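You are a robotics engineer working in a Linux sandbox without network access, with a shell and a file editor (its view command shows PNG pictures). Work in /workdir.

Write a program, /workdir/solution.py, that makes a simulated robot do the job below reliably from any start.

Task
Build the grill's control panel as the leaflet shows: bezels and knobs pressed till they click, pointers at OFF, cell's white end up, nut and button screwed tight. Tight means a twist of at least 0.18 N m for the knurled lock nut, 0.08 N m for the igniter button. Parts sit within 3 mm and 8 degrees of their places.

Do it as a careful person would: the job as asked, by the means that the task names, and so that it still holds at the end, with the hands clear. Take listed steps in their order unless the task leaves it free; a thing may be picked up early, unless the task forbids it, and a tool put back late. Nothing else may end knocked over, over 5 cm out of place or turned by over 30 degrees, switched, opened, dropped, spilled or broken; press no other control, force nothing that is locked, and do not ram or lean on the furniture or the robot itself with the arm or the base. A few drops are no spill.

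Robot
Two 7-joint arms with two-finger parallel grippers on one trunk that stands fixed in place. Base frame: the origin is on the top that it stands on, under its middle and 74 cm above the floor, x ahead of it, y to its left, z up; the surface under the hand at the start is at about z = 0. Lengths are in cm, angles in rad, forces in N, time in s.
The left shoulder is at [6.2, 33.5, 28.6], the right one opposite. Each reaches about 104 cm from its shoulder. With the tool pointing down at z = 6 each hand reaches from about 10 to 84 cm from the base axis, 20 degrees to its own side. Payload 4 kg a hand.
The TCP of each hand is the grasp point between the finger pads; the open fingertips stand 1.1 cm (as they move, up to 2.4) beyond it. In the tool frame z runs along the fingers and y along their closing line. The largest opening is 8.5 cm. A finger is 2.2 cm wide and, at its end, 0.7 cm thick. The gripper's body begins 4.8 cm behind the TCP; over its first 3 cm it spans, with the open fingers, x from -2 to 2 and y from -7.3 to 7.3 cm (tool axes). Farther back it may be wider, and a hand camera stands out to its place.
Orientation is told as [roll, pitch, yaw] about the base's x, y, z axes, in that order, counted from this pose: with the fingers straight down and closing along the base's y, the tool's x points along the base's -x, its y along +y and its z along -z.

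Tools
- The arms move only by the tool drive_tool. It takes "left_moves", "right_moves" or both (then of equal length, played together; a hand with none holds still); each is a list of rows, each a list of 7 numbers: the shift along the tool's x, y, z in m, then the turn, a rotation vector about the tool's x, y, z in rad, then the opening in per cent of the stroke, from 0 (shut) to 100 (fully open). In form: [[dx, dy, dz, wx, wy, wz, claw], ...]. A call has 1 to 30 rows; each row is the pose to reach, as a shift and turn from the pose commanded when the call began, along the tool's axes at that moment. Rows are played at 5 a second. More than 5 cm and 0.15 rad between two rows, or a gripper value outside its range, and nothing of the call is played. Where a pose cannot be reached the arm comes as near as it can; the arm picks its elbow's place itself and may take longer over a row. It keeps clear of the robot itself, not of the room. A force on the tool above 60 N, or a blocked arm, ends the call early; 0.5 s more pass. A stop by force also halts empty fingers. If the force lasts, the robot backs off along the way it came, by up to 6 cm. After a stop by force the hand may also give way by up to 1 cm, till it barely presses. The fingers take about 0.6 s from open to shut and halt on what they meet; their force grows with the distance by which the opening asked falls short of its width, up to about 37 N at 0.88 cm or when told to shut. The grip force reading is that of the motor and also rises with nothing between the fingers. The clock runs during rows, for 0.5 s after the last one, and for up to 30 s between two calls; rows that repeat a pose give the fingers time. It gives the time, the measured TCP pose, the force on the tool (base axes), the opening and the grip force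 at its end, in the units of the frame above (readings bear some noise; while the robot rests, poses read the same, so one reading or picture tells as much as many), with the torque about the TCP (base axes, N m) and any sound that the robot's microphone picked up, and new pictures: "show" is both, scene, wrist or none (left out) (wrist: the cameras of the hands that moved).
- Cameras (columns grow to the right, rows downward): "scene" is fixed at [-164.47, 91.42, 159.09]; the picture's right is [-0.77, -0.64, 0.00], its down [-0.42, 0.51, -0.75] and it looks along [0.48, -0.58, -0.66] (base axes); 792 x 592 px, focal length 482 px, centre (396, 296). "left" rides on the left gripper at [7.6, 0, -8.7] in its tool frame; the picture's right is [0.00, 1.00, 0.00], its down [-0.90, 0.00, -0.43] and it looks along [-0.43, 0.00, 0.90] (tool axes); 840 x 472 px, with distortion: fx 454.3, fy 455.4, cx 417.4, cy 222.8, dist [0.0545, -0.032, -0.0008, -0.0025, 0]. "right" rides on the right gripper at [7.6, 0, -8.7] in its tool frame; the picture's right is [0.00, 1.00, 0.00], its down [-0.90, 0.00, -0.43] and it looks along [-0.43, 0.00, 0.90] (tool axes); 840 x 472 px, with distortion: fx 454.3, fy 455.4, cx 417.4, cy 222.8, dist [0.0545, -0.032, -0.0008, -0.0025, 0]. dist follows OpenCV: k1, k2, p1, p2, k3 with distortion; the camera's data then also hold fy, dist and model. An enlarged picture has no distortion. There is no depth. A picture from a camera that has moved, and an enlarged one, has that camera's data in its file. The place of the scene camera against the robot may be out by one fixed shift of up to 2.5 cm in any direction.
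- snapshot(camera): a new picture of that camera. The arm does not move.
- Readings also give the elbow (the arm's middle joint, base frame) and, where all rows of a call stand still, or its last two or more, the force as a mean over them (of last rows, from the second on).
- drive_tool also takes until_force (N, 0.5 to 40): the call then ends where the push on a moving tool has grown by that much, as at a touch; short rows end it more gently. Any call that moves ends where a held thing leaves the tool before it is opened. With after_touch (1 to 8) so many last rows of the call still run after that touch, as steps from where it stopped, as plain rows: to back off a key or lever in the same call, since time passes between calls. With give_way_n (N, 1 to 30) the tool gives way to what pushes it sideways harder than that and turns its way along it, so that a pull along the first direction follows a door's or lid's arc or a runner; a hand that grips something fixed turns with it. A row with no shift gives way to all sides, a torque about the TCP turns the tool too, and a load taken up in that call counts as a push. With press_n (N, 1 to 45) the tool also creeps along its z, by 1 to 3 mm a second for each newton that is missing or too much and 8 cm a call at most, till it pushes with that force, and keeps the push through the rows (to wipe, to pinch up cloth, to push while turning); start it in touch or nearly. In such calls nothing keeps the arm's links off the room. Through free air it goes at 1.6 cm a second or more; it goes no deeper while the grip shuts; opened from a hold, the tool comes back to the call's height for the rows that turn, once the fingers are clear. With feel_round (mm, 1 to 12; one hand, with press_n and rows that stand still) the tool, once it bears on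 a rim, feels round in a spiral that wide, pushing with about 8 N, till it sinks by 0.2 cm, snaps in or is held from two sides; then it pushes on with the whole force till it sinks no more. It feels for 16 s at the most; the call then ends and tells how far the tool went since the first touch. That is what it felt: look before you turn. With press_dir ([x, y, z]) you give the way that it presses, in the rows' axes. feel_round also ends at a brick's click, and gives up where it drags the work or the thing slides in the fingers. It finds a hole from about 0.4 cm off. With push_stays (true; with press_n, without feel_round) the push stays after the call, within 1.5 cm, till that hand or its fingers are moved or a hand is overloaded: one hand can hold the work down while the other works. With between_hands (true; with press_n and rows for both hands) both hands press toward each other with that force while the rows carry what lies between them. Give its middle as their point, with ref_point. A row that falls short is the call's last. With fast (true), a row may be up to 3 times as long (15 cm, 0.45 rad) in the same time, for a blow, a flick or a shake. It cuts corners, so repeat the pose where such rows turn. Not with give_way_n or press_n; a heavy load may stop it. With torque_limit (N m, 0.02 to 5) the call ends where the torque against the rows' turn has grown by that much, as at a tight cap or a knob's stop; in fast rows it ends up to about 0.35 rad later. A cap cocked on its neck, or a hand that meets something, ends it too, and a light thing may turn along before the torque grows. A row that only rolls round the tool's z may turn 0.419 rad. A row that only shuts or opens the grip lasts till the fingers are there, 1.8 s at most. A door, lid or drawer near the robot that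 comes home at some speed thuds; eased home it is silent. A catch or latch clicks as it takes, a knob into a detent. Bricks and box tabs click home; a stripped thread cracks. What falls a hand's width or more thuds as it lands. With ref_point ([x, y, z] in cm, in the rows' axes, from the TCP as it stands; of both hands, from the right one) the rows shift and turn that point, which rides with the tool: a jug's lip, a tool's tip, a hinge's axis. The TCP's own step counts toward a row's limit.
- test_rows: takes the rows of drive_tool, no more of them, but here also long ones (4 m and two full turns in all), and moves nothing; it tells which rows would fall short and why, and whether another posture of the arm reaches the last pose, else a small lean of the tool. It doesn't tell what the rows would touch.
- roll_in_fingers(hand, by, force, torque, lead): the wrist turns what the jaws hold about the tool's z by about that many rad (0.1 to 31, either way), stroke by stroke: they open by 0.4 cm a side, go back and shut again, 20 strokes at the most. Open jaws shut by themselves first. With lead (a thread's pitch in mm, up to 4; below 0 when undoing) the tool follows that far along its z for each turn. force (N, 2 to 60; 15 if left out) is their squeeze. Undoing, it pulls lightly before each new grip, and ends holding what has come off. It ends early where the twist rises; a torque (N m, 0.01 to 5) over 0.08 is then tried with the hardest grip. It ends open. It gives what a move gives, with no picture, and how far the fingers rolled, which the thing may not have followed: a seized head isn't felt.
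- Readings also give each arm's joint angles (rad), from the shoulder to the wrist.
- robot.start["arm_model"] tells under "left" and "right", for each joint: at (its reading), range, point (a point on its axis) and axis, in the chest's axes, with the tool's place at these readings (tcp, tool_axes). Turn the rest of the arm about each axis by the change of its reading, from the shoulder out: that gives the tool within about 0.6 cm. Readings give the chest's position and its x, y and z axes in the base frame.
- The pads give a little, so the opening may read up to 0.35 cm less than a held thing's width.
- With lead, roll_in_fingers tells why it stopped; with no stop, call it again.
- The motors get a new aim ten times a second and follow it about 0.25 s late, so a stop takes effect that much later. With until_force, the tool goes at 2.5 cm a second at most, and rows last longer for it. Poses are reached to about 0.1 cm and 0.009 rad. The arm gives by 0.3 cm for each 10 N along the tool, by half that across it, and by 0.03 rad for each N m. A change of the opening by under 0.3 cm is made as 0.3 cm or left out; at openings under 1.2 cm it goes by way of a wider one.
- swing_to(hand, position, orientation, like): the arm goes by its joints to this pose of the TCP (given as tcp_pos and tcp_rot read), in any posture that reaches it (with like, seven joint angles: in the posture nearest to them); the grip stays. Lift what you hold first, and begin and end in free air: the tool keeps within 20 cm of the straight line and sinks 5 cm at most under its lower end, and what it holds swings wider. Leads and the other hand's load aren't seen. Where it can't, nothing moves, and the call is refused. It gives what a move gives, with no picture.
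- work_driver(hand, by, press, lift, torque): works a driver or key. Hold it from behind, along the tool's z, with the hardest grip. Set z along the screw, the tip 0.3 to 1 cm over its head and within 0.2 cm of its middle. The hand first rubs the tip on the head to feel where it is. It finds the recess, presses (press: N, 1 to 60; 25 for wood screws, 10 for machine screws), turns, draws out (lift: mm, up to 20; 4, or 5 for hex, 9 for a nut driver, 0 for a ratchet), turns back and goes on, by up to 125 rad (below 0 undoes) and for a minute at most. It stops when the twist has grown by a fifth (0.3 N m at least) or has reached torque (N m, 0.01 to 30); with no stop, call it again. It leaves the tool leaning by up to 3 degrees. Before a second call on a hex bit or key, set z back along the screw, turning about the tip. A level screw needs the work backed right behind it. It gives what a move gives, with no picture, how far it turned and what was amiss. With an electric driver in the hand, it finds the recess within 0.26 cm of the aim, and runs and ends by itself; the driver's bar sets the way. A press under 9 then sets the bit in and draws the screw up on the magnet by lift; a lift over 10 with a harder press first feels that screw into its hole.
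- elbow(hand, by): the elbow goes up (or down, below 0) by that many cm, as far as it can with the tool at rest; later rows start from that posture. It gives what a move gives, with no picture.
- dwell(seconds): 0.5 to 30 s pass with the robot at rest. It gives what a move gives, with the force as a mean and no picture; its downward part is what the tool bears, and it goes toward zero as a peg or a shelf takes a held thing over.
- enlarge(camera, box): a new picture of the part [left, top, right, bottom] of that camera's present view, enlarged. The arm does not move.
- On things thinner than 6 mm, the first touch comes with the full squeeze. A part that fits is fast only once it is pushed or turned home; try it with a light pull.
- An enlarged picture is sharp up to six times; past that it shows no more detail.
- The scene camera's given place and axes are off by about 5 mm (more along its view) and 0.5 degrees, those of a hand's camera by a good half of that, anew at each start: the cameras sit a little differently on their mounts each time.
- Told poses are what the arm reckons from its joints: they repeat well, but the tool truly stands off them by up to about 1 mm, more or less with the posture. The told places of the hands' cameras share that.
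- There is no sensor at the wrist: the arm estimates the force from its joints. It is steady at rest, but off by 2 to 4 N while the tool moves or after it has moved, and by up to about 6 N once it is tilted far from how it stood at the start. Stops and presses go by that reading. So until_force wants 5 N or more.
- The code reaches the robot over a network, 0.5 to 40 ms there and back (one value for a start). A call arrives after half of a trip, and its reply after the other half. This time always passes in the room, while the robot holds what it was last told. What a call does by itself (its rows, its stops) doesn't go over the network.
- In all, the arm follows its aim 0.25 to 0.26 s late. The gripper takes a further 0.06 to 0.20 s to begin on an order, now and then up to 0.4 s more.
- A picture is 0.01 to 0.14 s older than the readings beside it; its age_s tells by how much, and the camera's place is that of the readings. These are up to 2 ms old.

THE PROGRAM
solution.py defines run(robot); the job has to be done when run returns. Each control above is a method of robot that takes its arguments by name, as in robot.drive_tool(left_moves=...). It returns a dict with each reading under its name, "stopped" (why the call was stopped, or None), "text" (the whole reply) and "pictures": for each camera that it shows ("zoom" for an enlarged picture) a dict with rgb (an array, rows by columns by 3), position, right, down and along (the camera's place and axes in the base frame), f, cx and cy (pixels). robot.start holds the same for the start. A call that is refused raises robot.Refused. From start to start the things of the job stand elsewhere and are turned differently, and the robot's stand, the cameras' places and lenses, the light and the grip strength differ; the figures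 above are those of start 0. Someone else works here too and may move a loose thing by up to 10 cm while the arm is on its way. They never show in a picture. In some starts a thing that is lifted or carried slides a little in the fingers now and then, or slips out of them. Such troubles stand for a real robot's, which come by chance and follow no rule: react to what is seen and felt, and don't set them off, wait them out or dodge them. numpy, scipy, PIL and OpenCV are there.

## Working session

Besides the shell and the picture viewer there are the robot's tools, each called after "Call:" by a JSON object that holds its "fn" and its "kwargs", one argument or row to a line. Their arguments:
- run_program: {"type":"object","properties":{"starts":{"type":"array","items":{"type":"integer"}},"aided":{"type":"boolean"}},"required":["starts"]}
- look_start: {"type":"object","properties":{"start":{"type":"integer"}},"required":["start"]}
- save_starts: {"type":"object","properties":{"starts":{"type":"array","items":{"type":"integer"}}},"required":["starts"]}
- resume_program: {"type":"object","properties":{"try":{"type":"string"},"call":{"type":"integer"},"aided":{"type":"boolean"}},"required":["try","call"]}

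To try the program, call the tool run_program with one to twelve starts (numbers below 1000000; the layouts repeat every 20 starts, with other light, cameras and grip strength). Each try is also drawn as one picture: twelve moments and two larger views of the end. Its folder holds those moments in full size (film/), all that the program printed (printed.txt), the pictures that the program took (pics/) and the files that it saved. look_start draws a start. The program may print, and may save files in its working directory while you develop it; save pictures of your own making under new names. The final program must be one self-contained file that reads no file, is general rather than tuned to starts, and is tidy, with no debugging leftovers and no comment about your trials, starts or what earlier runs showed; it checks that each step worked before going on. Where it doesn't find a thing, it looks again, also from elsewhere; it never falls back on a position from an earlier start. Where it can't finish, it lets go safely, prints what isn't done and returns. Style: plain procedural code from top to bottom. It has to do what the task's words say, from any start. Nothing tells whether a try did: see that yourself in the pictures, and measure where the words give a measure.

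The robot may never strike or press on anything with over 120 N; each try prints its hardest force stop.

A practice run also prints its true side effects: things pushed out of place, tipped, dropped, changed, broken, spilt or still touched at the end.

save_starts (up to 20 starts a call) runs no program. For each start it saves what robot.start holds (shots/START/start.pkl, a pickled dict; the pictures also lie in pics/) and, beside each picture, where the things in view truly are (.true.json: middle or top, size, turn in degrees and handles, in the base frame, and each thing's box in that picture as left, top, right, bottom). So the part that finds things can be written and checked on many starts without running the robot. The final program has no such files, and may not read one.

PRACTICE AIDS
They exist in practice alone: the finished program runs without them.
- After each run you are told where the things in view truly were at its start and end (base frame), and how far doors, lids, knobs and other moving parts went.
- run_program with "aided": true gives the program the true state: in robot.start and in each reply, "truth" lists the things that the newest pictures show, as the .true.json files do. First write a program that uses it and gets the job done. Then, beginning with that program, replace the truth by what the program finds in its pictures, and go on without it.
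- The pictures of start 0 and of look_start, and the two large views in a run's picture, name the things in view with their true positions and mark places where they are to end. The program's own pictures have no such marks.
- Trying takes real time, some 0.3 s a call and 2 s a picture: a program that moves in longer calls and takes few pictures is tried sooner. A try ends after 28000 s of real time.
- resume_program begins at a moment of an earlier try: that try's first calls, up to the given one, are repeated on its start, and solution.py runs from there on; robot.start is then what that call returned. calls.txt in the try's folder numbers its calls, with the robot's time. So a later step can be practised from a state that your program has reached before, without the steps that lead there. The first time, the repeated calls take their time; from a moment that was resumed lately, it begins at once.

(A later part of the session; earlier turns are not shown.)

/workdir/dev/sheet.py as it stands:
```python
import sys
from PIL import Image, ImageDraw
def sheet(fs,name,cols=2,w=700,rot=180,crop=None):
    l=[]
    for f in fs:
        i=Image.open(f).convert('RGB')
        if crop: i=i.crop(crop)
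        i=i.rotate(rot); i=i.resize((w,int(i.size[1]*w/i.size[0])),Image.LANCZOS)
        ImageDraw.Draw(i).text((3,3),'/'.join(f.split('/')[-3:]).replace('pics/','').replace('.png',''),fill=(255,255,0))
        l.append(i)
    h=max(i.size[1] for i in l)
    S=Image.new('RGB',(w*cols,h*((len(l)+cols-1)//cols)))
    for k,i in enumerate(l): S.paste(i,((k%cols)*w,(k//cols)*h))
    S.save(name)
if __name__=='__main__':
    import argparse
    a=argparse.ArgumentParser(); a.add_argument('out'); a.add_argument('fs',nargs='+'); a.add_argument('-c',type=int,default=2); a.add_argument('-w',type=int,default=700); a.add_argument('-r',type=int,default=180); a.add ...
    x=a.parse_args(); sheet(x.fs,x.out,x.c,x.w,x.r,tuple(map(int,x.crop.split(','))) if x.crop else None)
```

View /tmp/a.png

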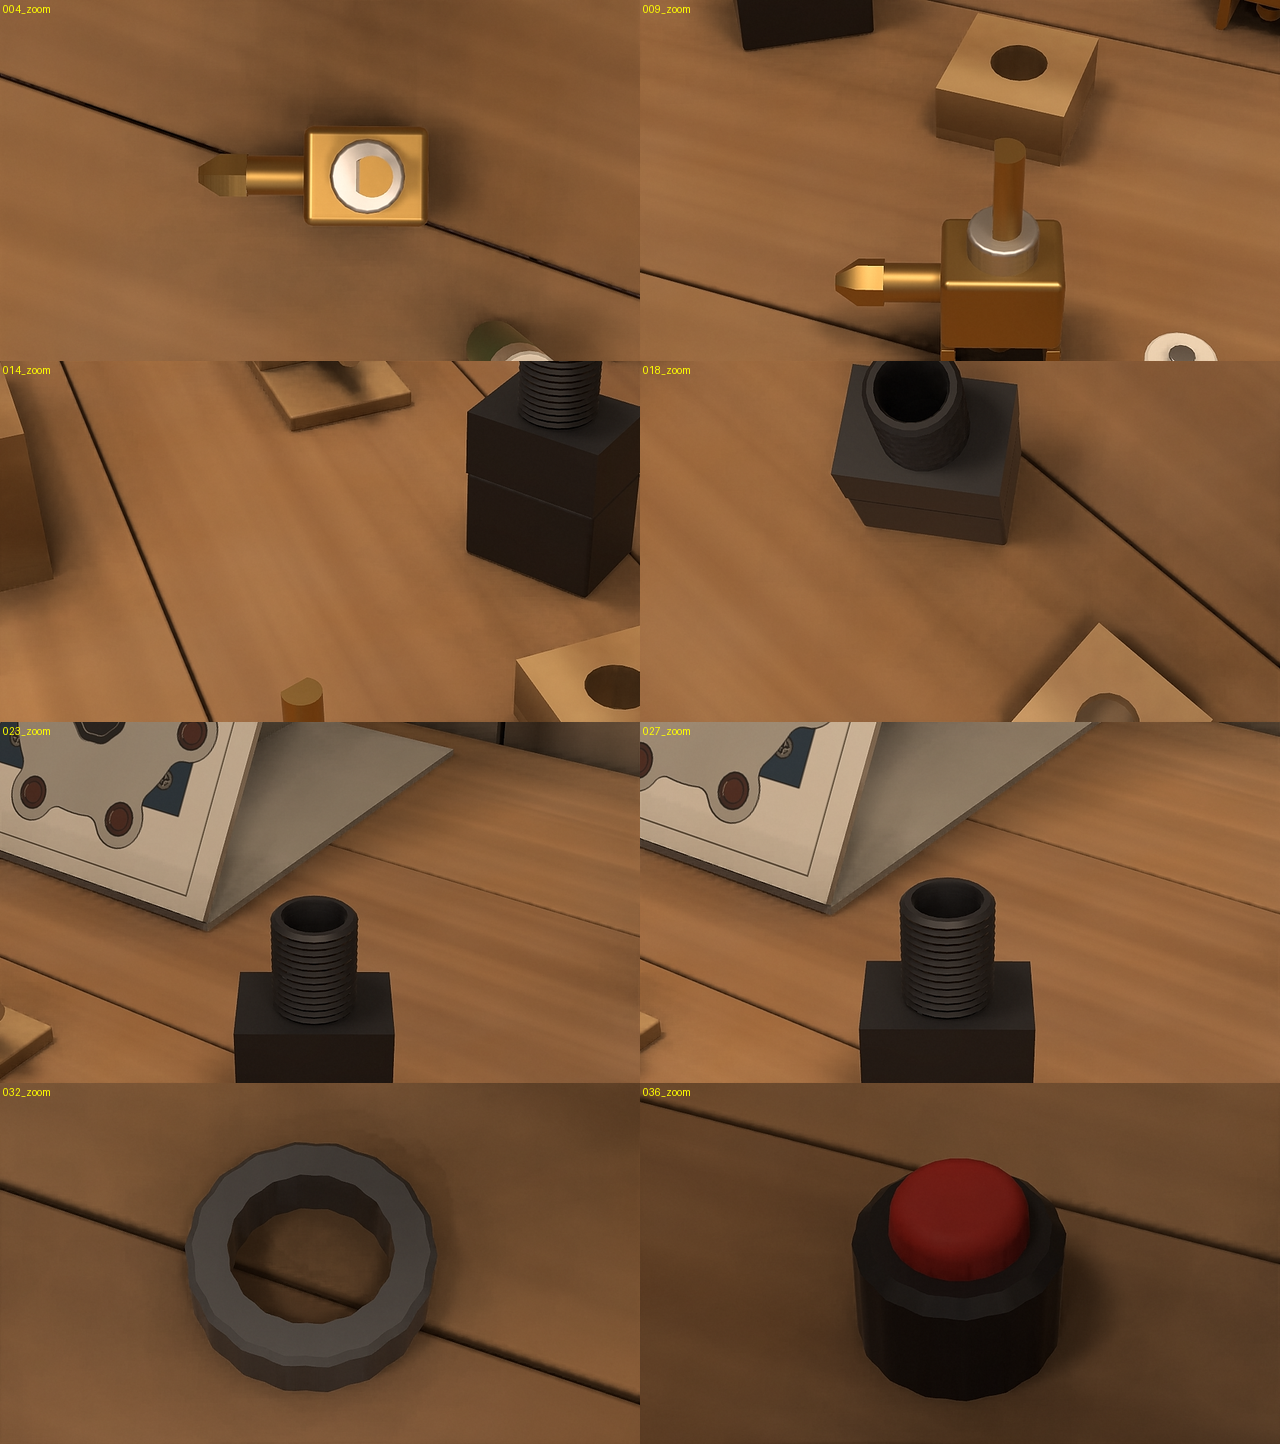

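View /tmp/b.png

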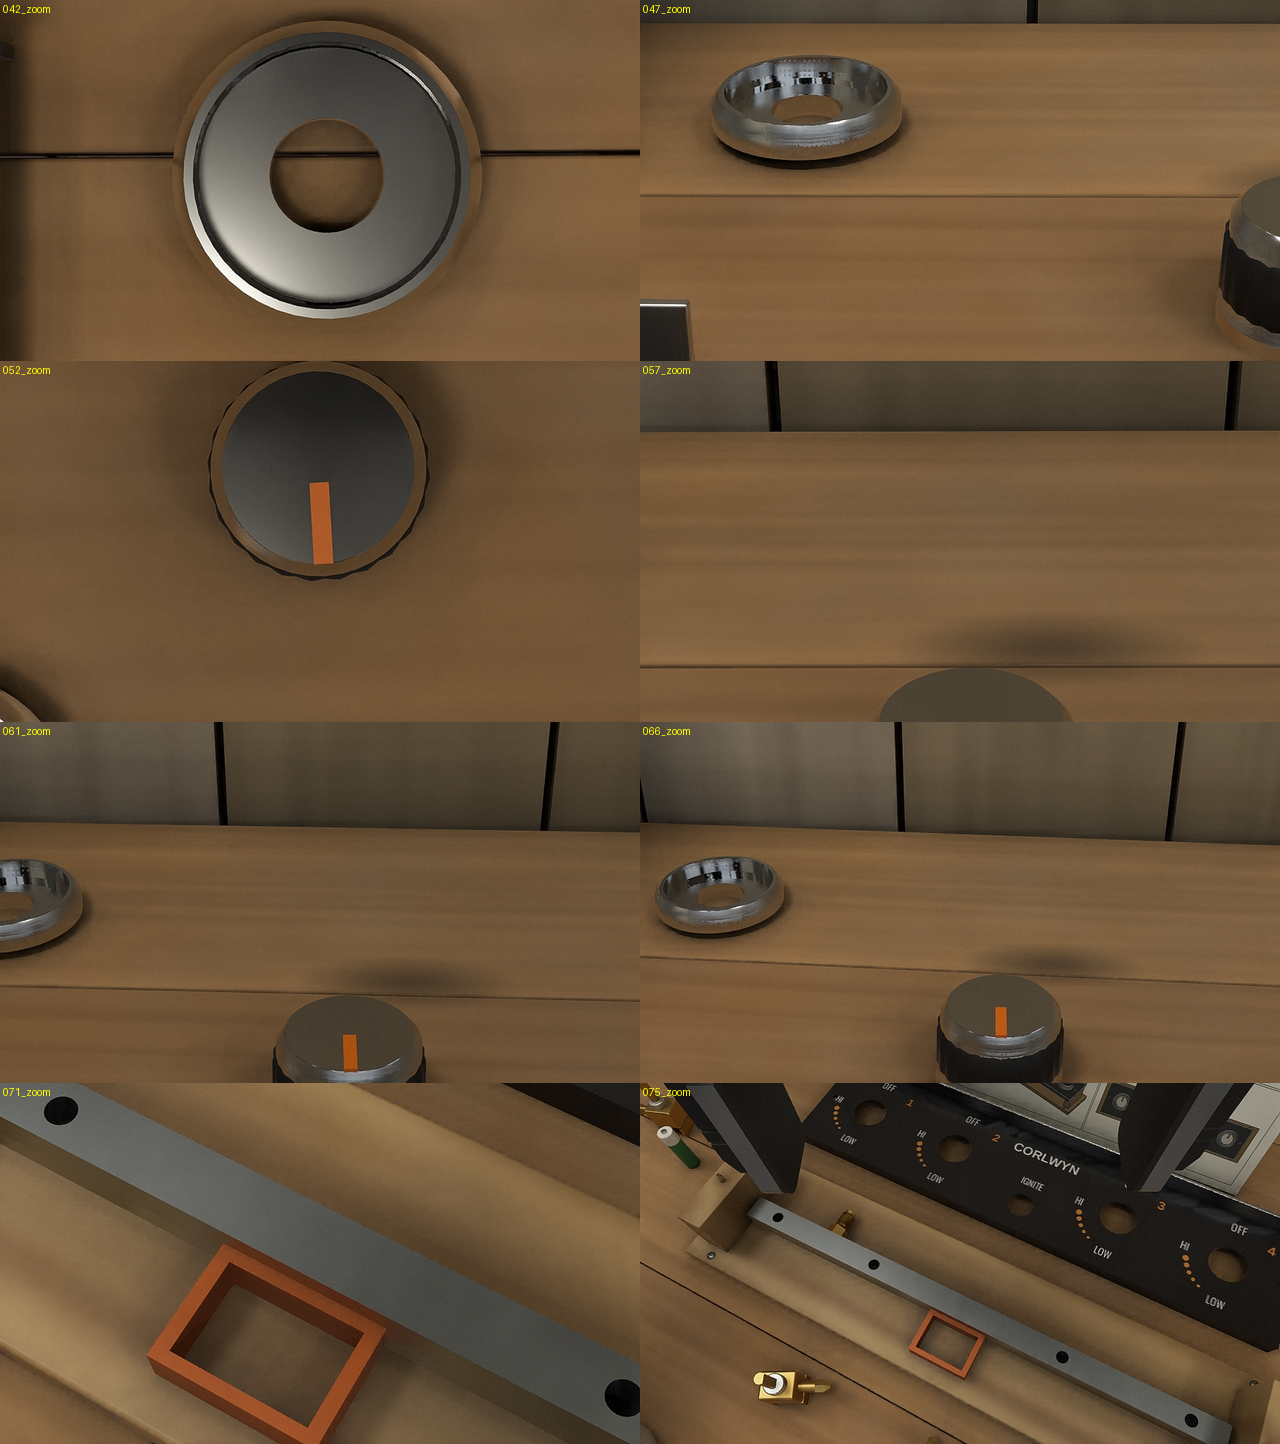

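View /workdir/runs/005_start0/film.png

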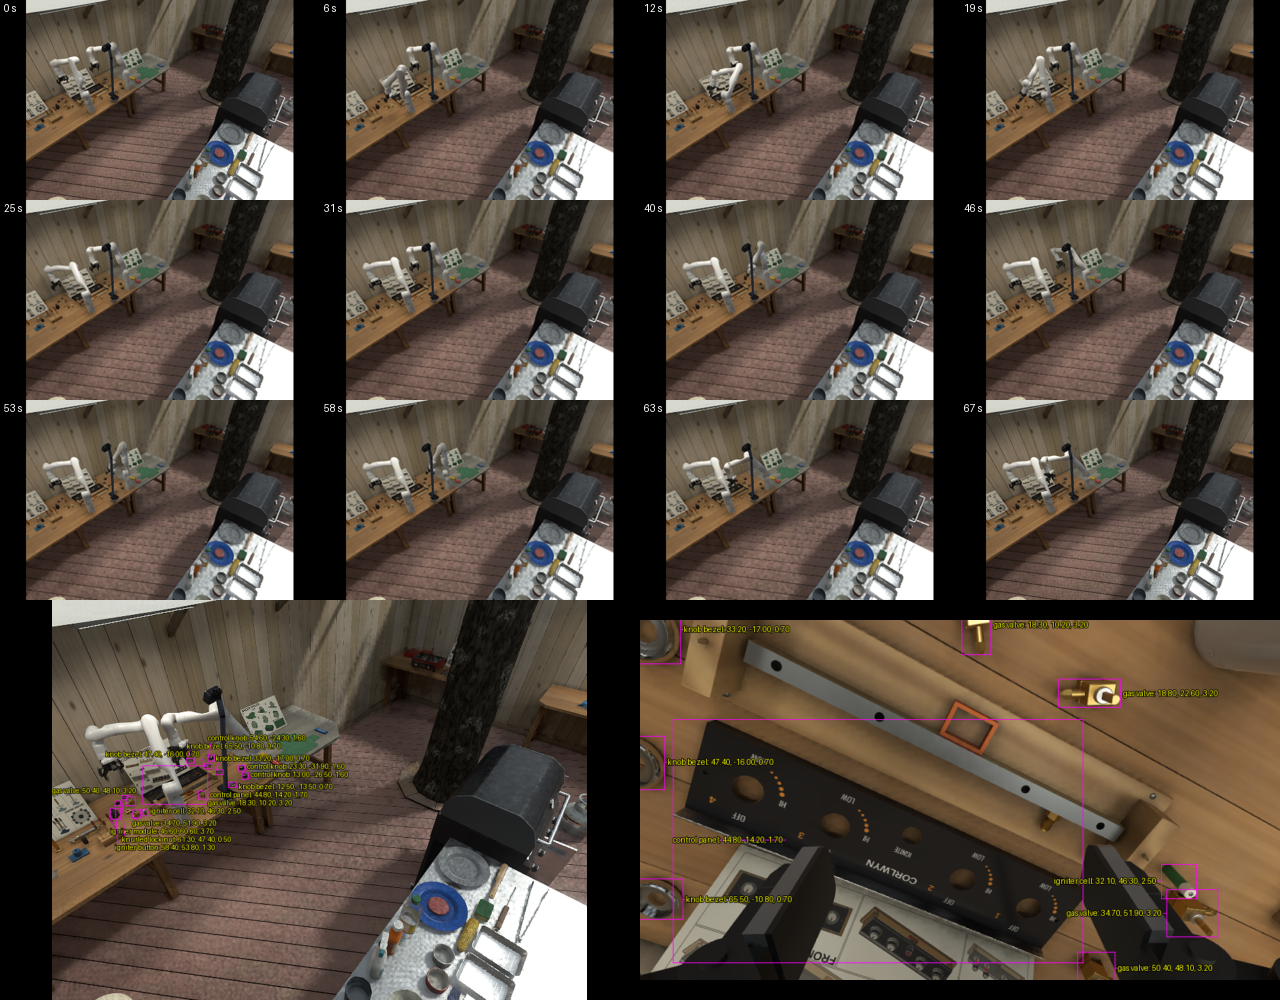

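```bash
cd /workdir
cat > dev/motion.py <<'E'
import math, json, pickle
import numpy as np
import cv2
from scipy.spatial.transform import Rotation as Rot

TOOL_DOWN = np.diag([-1.0, 1.0, -1.0])
S = {}
TAU = 2 * math.pi
SIDE = {'left': 1, 'right': -1}

def rot(yaw=0.0, pitch=0.0, roll=0.0):
    return Rot.from_euler('xyz', [roll, pitch, yaw]).as_matrix() @ TOOL_DOWN

def wrap(a):
    return (a + math.pi) % TAU - math.pi

def pose(hand):
    r = S['last']
    roll, pitch, yaw = r[hand + '_tcp_rot']
    return np.array(r[hand + '_tcp_pos'], float), rot(yaw, pitch, roll)

def keep(r):
    S['last'] = r
    return r

def shoulder(hand):
    return np.array([6.0, 33.0 * SIDE[hand], 28.6])

def azimuth(hand, p, R):
    w = p - 31.0 * R[:, 2] - shoulder(hand)
    return math.atan2(w[1], w[0])

def unwound(hand):
    """the tool's present yaw, counted so that yaw - azimuth lies in the wrist's range"""
    p, R = pose(hand)
    yaw = S['last'][hand + '_tcp_rot'][2]
    guess = azimuth(hand, p, R) + math.pi - SIDE[hand] * S['last'][hand + '_joint angles'][6]
    return guess + wrap(yaw - guess)

def wind(hand, p, yaw, pitch=0.0):
    az = azimuth(hand, np.asarray(p, float), rot(yaw, pitch))
    return az + (yaw - az) % TAU

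def play(robot, hand, poses, claw, **kw):
    r = None
    while poses:
        p0, R0 = pose(hand)
        rows = [list(R0.T @ (p - p0) / 100) + list(Rot.from_matrix(R0.T @ R).as_rotvec()) + [claw] for p, R in poses[:22]]
        poses = poses[22:]
        r = keep(robot.drive_tool(**{hand + '_moves': rows}, **kw))
        if r['stopped']:
            print('STOP', r['stopped'])
            break
    return r

def line(a, b, step=4.0, turn=0.125):
    a, b = np.asarray(a, float), np.asarray(b, float)
    n = int(max(1, math.ceil(np.linalg.norm(b[:3] - a[:3]) / step), math.ceil(np.linalg.norm(b[3:] - a[3:]) / turn)))
    return [a + (b - a) * k / n for k in range(1, n + 1)]

def here(hand):
    r = S['last']
    return np.array(list(r[hand + '_tcp_pos']) + [unwound(hand), r[hand + '_tcp_rot'][1], r[hand + '_tcp_rot'][0]])

def travel(robot, hand, ways, claw=100, step=4.0, **kw):
    a, pts = here(hand), []
    for w in ways:
        w = np.array(list(w) + [0.0] * (6 - len(w)))
        pts += line(a, w, step)
        a = w
    r = play(robot, hand, [(q[:3], rot(*q[3:])) for q in pts], claw, **kw)
    e = here(hand) - a
    print(hand, np.round(a, 2), 'err', np.round(e, 2), r[hand + '_joint angles'], 't', r['clock'])
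    return r
E
cat dev/motion.py > solution.py; cat >> solution.py <<'E'

def run(robot):
    keep(robot.start)
    out = []
    for hand in ('left', 'right'):
        s = SIDE[hand]
        h = here(hand)
        y1 = wind(hand, [36, 50 * s, 40], s * math.pi / 2)
        print(hand, h, y1, robot.start[hand + '_joint angles'])
        travel(robot, hand, [[38, h[1], 38, h[3]], [38, h[1], 38, y1], [34, 55 * s, 40, y1, 0.445]])
    for hand in ('left', 'right'):
        s = SIDE[hand]
        y1 = wind(hand, [36, 50 * s, 40], s * math.pi / 2)
        for x, y in ((34, 62), (36, 40), (36, 17), (34, -6), (34, 55)):
            r = travel(robot, hand, [[x, y * s, 40, y1, 0.445]], show='wrist' if y != 55 else 'none')
            if y != 55:
                out.append(dict(hand=hand, pic={k: v for k, v in r['pictures'][hand].items()}, pos=r[hand + '_tcp_pos'], rot=r[hand + '_tcp_rot'], truth=r['truth']))
    pickle.dump(out, open('survey.pkl', 'wb'))
E
```

```text
(no output)
```

Call:
{"fn": "run_program", "kwargs": {
  "starts": [0,14],
  "aided": true
}}

```text
start 0: the program ran to its end; ended at 41 s after 15 calls; force stops 0; side effects: none; picture: runs/006_start0/film.png
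truly, at the start (base frame, cm): control panel middle [44.8, 14.2, 1.7], turned -91.0 degrees; gas valve middle [34.7, 51.9, 3.2], turned 19.0 degrees; gas valve middle [50.4, 48.1, 3.2], turned -5.0 degrees; gas valve middle [18.3, 10.2, 3.2], turned -55.0 degrees; igniter module middle [45.6, 60.6, 3.7], turned -57.0 degrees; igniter cell middle [32.1, 46.3, 2.5], turned -71.0 degrees; knob bezel middle [12.5, -13.5, 0.7], turned 109.0 degrees; control knob middle [13.0, -26.5, 1.6], turned -4.0 degrees; knob bezel middle [33.2, -17.0, 0.7], turned -22.0 degrees; control knob middle [23.3, -31.9, 1.6], turned -48.0 degrees; knob bezel middle [47.4, -16.0, 0.7], turned 174.0 degrees; control knob middle [37.1, -25.6, 1.6], turned 62.0 degrees; knob bezel middle [65.5, -10.8, 0.7], turned 107.0 degrees; control knob middle [54.6, -24.3, 1.6], turned 93.0 degrees; knurled lock nut middle [61.3, 47.4, 0.5], turned 168.0 degrees; igniter button middle [58.4, 53.8, 1.3], turned 147.0 degrees
truly, at the end (base frame, cm): control panel middle [44.8, 14.2, 1.7], turned -91.0 degrees; gas valve middle [34.7, 51.9, 3.2], turned 19.0 degrees; gas valve middle [50.4, 48.1, 3.2], turned -5.0 degrees; gas valve middle [18.3, 10.2, 3.2], turned -55.0 degrees; igniter module middle [45.6, 60.6, 3.7], turned -57.0 degrees; igniter cell middle [32.1, 46.3, 2.5], turned -71.0 degrees; knob bezel middle [12.5, -13.5, 0.7], turned 109.0 degrees; control knob middle [13.0, -26.5, 1.6], turned -4.0 degrees; knob bezel middle [33.2, -17.0, 0.7], turned -22.0 degrees; control knob middle [23.3, -31.9, 1.6], turned -48.0 degrees; knob bezel middle [47.4, -16.0, 0.7], turned 174.0 degrees; control knob middle [37.1, -25.6, 1.6], turned 62.0 degrees; knob bezel middle [65.5, -10.8, 0.7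], turned 107.0 degrees; control knob middle [54.6, -24.3, 1.6], turned 93.0 degrees; knurled lock nut middle [61.3, 47.4, 0.5], turned 168.0 degrees; igniter button middle [58.4, 53.8, 1.3], turned 147.0 degrees
left [4.89800000e+01 3.92100000e+01 2.92800000e+01 6.28318531e+00
 0.00000000e+00 2.00000000e-03] 1.5707963267948966 [0.445, 0.386, 0.857, 1.545, -0.295, 1.347, -2.7]
left [34.   55.   40.    1.57  0.44  0.  ] err [ 0.04 -0.03 -0.02 -0.    0.   -0.  ] [-0.332, 0.405, 0.915, 1.279, -0.496, 2.016, 2.726] t 11.1
right [ 3.74500000e+01 -3.47000000e+00  3.38700000e+01  6.28318531e+00
 -2.00000000e-03  0.00000000e+00] 4.71238898038469 [0.675, 0.293, -0.105, 1.41, 0.031, 1.44, 2.36]
right [ 34.   -55.    40.     4.71   0.44   0.  ] err [ 0.   -0.01  0.03  0.   -0.    0.  ] [-0.354, 0.393, 0.873, 1.278, -0.482, 2.005, 2.707] t 18.5
left [34.   62.   40.    1.57  0.44  0.  ] err [-0.01  0.02  0.13 -0.    0.    0.  ] [-0.749, 0.492, 0.456, 1.035, -0.414, 2.058, 2.655] t 19.6
left [36.   40.   40.    1.57  0.44  0.  ] err [ 0.09 -0.03 -0.07  0.01 -0.    0.  ] [-0.34, 0.11, 0.295, 1.543, -0.391, 1.752, 2.182] t 21.5
left [36.   17.   40.    1.57  0.44  0.  ] err [-0.04 -0.05 -0.05 -0.    0.   -0.  ] [0.024, -0.028, -0.061, 1.686, -0.449, 1.454, 1.534] t 23.4
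left [34.   -6.   40.    1.57  0.44  0.  ] err [ 0.08  0.14  0.05 -0.    0.   -0.  ] [0.428, 0.176, -0.377, 1.475, -0.264, 1.189, 0.845] t 25.8
left [34.   55.   40.    1.57  0.44  0.  ] err [-0.16 -0.18  0.09  0.01 -0.    0.  ] [-0.557, 0.337, 0.522, 1.278, -0.396, 1.95, 2.574] t 30.3
right [ 34.   -62.    40.     4.71   0.44   0.  ] err [ 0.   -0.02  0.07  0.   -0.    0.  ] [-0.754, 0.489, 0.443, 1.04, -0.408, 2.049, 2.649] t 31.4
right [ 36.   -40.    40.     4.71   0.44   0.  ] err [ 0.01 -0.13  0.01 -0.    0.   -0.  ] [-0.358, 0.119, 0.284, 1.534, -0.393, 1.765, 2.192] t 33.9
right [ 36.   -17.    40.     4.71   0.44   0.  ] err [ 0.    0.1   0.05 -0.   -0.   -0.  ] [0.016, -0.023, -0.072, 1.677, -0.447, 1.463, 1.529] t 35.7
right [34.    6.   40.    4.71  0.44  0.  ] err [ 0.18  0.05  0.01 -0.01  0.    0.  ] [0.428, 0.183, -0.382, 1.47, -0.257, 1.189, 0.829] t 37.4
right [ 34.   -55.    40.     4.71   0.44   0.  ] err [-0.02 -0.15 -0.15  0.01  0.    0.01] [-0.583, 0.346, 0.497, 1.271, -0.398, 1.948, 2.588] t 41.4

start 14: the program ran to its end; ended at 36 s after 13 calls; force stops 0; side effects: none; picture: runs/006_start14/film.png
truly, at the start (base frame, cm): control panel middle [35.9, -13.9, 1.7], turned -88.0 degrees; gas valve middle [49.1, 9.1, 3.2], turned 168.0 degrees; igniter module middle [45.7, 16.4, 3.7], turned -156.0 degrees; knob bezel middle [-2.8, -51.7, 0.7], turned -84.0 degrees; control knob middle [5.0, -63.8, 1.6], turned -52.0 degrees; knob bezel middle [23.2, -47.3, 0.7], turned -99.0 degrees; control knob middle [14.4, -47.9, 1.6], turned -116.0 degrees; knob bezel middle [32.2, -43.8, 0.7], turned -109.0 degrees; control knob middle [29.4, -55.6, 1.6], turned -6.0 degrees; knob bezel middle [41.9, -51.2, 0.7], turned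 -124.0 degrees; control knob middle [51.0, -54.0, 1.6], turned -32.0 degrees; leaflet middle [54.6, -19.6, 13.3], turned -90.0 degrees
truly, at the end (base frame, cm): control panel middle [35.9, -13.9, 1.7], turned -88.0 degrees; gas valve middle [20.9, 14.0, 3.2], turned 116.0 degrees; gas valve middle [4.6, 7.9, 3.2], turned -178.0 degrees; gas valve middle [49.1, 9.1, 3.2], turned 168.0 degrees; igniter module middle [45.7, 16.4, 3.7], turned -156.0 degrees; knob bezel middle [-2.8, -51.7, 0.7], turned -84.0 degrees; control knob middle [5.0, -63.8, 1.6], turned -52.0 degrees; knob bezel middle [23.2, -47.3, 0.7], turned -99.0 degrees; control knob middle [14.4, -47.9, 1.6], turned -116.0 degrees; knob bezel middle [32.2, -43.8, 0.7], turned -109.0 degrees; control knob middle [29.4, -55.6, 1.6], turned -6.0 degrees; knob bezel middle [41.9, -51.2, 0.7], turned -124.0 degrees; control knob middle [51.0, -54.0, 1.6], turned -32.0 degrees; spacer sleeve middle [33.5, 67.5, 5.8], turned -90.0 degrees; leaflet middle [52.4, 61.0, 13.3], turned -90.0 degrees; kebab skewer middle [15.1, 37.1, 9.1], turned -90.0 degrees
left [54.21  4.02 29.25  0.    0.    0.  ] 1.5707963267948966 [0.363, 0.665, -0.382, 1.002, 0.232, 1.513, 2.457]
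left [34.   55.   40.    1.57  0.44  0.  ] err [-0.14  0.06 -0.06 -0.   -0.    0.  ] [-0.527, 0.347, 0.578, 1.276, -0.408, 1.957, 2.604] t 8.0
right [ 3.54100000e+01 -2.93300000e+01  3.54300000e+01  6.28118531e+00
  2.00000000e-03  0.00000000e+00] 4.71238898038469 [1.944, -0.559, 1.148, 1.766, 0.504, 1.621, 2.304]
right [ 34.   -55.    40.     4.71   0.44   0.  ] err [0.06 0.04 0.14 0.   0.   0.  ] [1.478, -0.744, 1.522, 1.279, 0.314, 1.901, 1.698] t 13.5
left [34.   62.   40.    1.57  0.44  0.  ] err [-0.07  0.    0.    0.01  0.    0.  ] [-0.766, 0.49, 0.424, 1.038, -0.403, 2.051, 2.635] t 14.4
left [36.   40.   40.    1.57  0.44  0.  ] err [-0.11  0.12  0.01 -0.   -0.01 -0.  ] [-0.375, 0.11, 0.258, 1.539, -0.386, 1.756, 2.189] t 16.8
left [36.   17.   40.    1.57  0.44  0.  ] err [-0.05 -0.05  0.07 -0.    0.    0.  ] [-0.01, -0.026, -0.091, 1.684, -0.452, 1.461, 1.539] t 18.7
left [34.   -6.   40.    1.57  0.44  0.  ] err [ 0.08 -0.05  0.04  0.   -0.    0.  ] [0.412, 0.188, -0.405, 1.461, -0.251, 1.197, 0.829] t 20.4
left [34.   55.   40.    1.57  0.44  0.  ] err [-0.13 -0.05 -0.15 -0.    0.   -0.  ] [-0.59, 0.339, 0.48, 1.279, -0.391, 1.943, 2.576] t 24.9
right [ 34.   -62.    40.     4.71   0.44   0.  ] err [-0.02  0.07  0.01  0.    0.01  0.  ] [1.553, -0.838, 1.576, 1.059, 0.438, 2.042, 1.803] t 25.8
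right [ 36.   -40.    40.     4.71   0.44   0.  ] err [-0.03 -0.15 -0.27 -0.   -0.   -0.  ] [1.477, -0.581, 1.393, 1.564, 0.131, 1.646, 1.478] t 28.2
right [ 36.   -17.    40.     4.71   0.44   0.  ] err [ 0.05  0.04 -0.04 -0.   -0.01 -0.  ] [1.623, -0.25, 1.248, 1.705, -0.175, 1.363, 1.229] t 30.0
right [34.    6.   40.    4.71  0.44  0.  ] err [ 0.07  0.11  0.11 -0.   -0.    0.  ] [1.669, 0.267, 1.229, 1.506, -0.656, 1.356, 1.171] t 31.7
right [ 34.   -55.    40.     4.71   0.44   0.  ] err [ 0.13 -0.04 -0.4   0.    0.01  0.  ] [1.503, -0.857, 1.367, 1.288, 0.421, 1.939, 1.56] t 36.2
```

```bash
cd /workdir/runs; ls 006_start0 006_start0/pics | head -40 | tr '\n' ' '; python3 ../dev/sheet.py /tmp/a.png $(ls 006_start14/pics/*.png | grep -v 000_) -w 700 -r 0
```

```text
006_start0: calls.txt film film.png pics printed.txt solution.py survey.pkl  006_start0/pics: 000_left.json 000_left.png 000_right.json 000_right.png 000_scene.json 000_scene.png 008_left.json 008_left.png 009_left.json 009_left.png 010_left.json 010_left.png 012_left.json 012_left.png 015_right.json 015_right.png 016_right.json 016_right.png 017_right.json 017_right.png 019_right.json 019_right.png 
```

View /tmp/a.png

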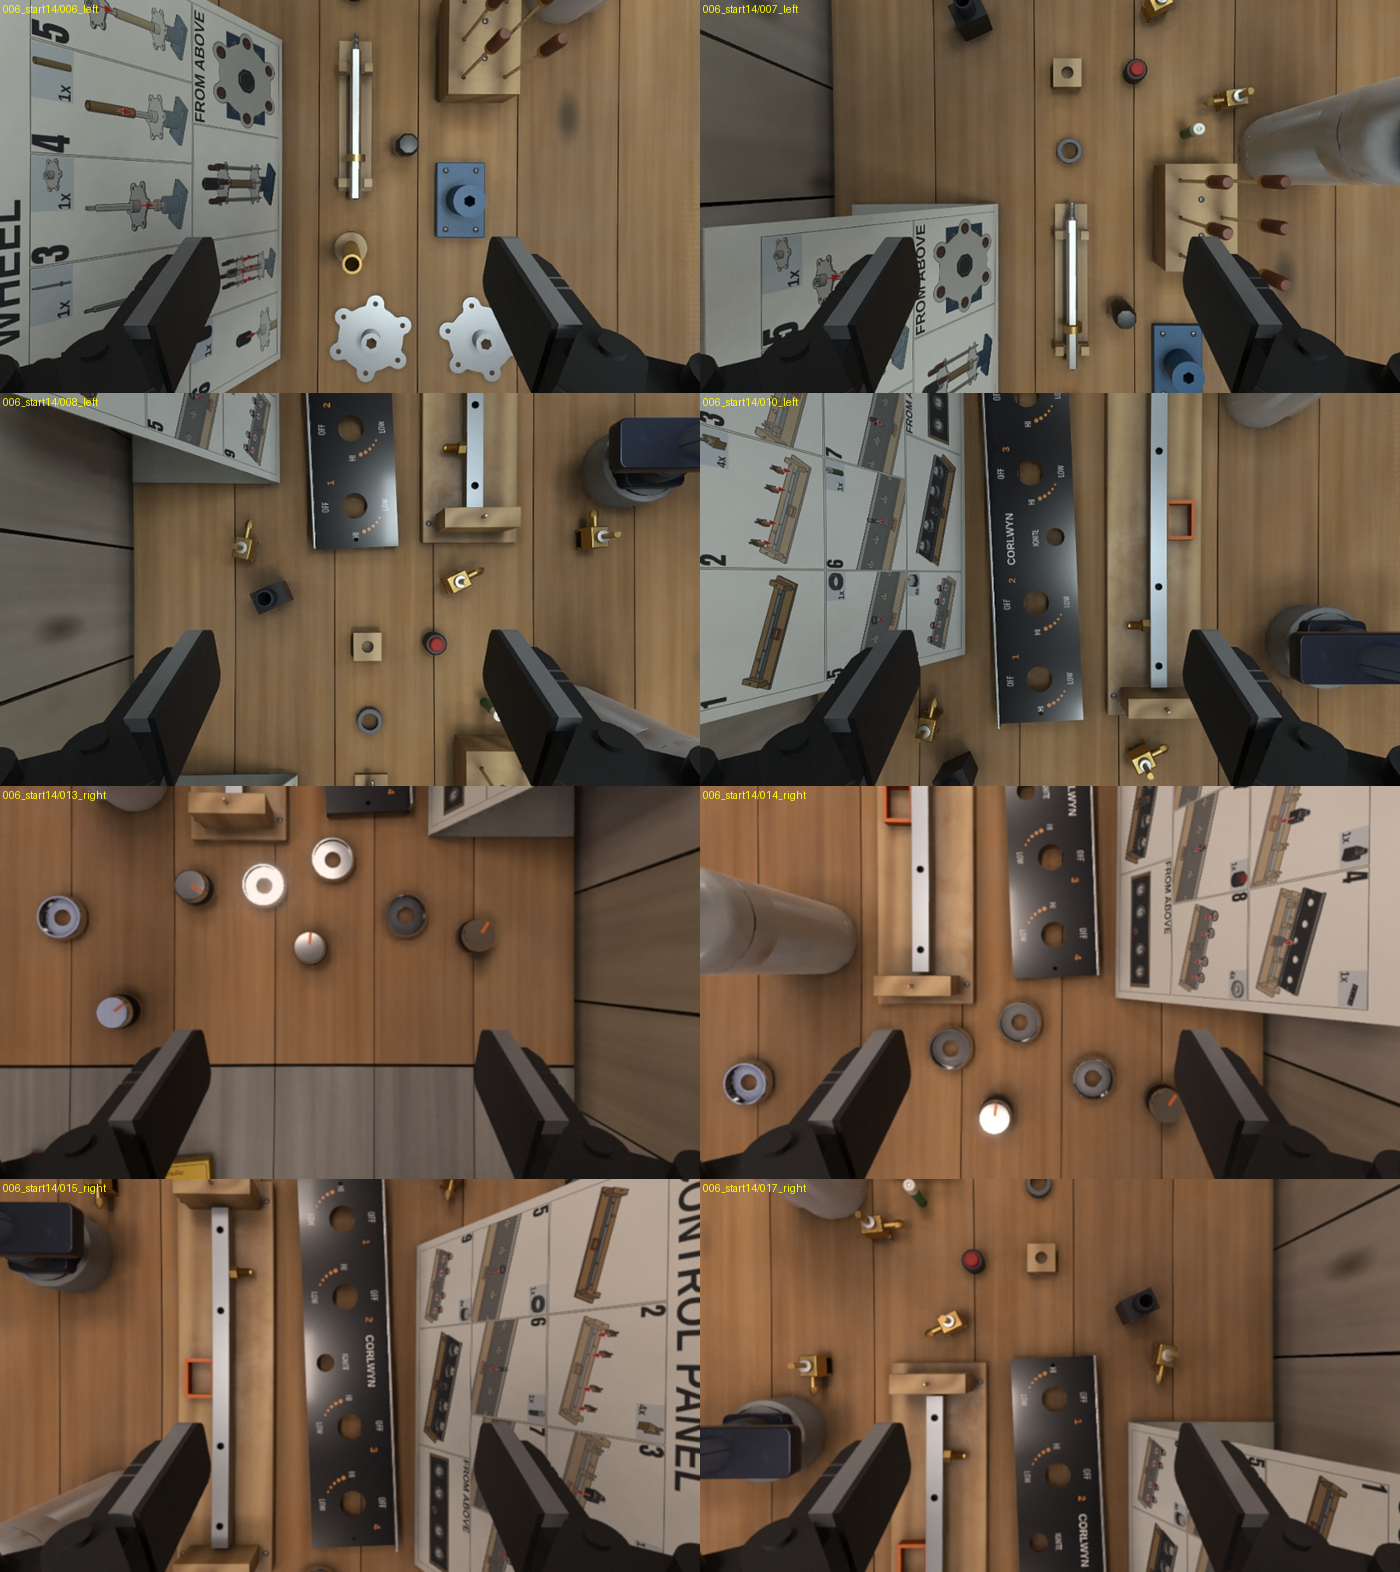

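```bash
cd /workdir
python3 - <<'E'
import re
s=open('dev/motion.py').read()
s=s.replace("def rot(yaw","LOG = open('log.txt', 'w')\ndef log(*a):\n    print(*a, file=LOG, flush=True)\n\ndef rot(yaw",1).replace("    print(hand, np.round(a, 2)","    log(hand, np.round(a, 2)")
s+='''
def natural(hand, w):
    p, R = np.array(w[:3], float), rot(*w[3:])
    d = p - 31.0 * R[:, 2] - shoulder(hand)
    az, far = azimuth(hand, p, R), np.linalg.norm(d)
    bend = math.acos(np.clip((far ** 2 - 42.1 ** 2 - 31.4 ** 2) / (2 * 42.1 * 31.4), -1, 1))
    lean = math.acos(d[2] / far) - math.atan2(31.4 * math.sin(bend), 42.1 + 31.4 * math.cos(bend))
    return [-SIDE[hand] * az, lean, 0.0, bend, 0.0, math.pi - lean - bend, SIDE[hand] * (math.pi - (w[3] - az) % TAU)]

def swing(robot, hand, w):
    w = list(w) + [0.0] * (6 - len(w))
    r = keep(robot.swing_to(hand=hand, position=[float(v) for v in w[:3]], orientation=[float(w[5]), float(w[4]), float(wrap(w[3]))], like=[float(v) for v in natural(hand, w)]))
    log('swing', hand, np.round(w, 2), np.round(here(hand), 2), r[hand + '_joint angles'], r['stopped'], r['clock'])
    return r
'''
open('dev/motion.py','w').write(s)
E
cat dev/motion.py > solution.py; cat >> solution.py <<'E'

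def run(robot):
    keep(robot.start)
    out = []
    for hand in ('left', 'right'):
        s = SIDE[hand]
        h = here(hand)
        travel(robot, hand, [[min(h[0], 40), h[1], 38, h[3]], [32, h[1] + 0.6 * (40 * s - h[1]), 40, h[3]]])
        swing(robot, hand, [32, 45 * s, 40, s * math.pi / 2])
    for hand in ('left', 'right'):
        s = SIDE[hand]
        y1 = wind(hand, [36, 50 * s, 40], s * math.pi / 2)
        for x, y, pitch in ((26, 60, 0.2), (46, 48, 0.25), (24, 36, 0.445), (46, 20, 0.445), (26, 4, 0.445)):
            r = travel(robot, hand, [[x, y * s, 40, y1, pitch]], show='wrist')
            out.append(dict(hand=hand, pic={k: v for k, v in r['pictures'][hand].items()}, pos=r[hand + '_tcp_pos'], rot=r[hand + '_tcp_rot'], truth=r['truth']))
        travel(robot, hand, [[30, 52 * s, 40, y1]])
    pickle.dump(out, open('survey.pkl', 'wb'))
E
```

```text
(no output)
```

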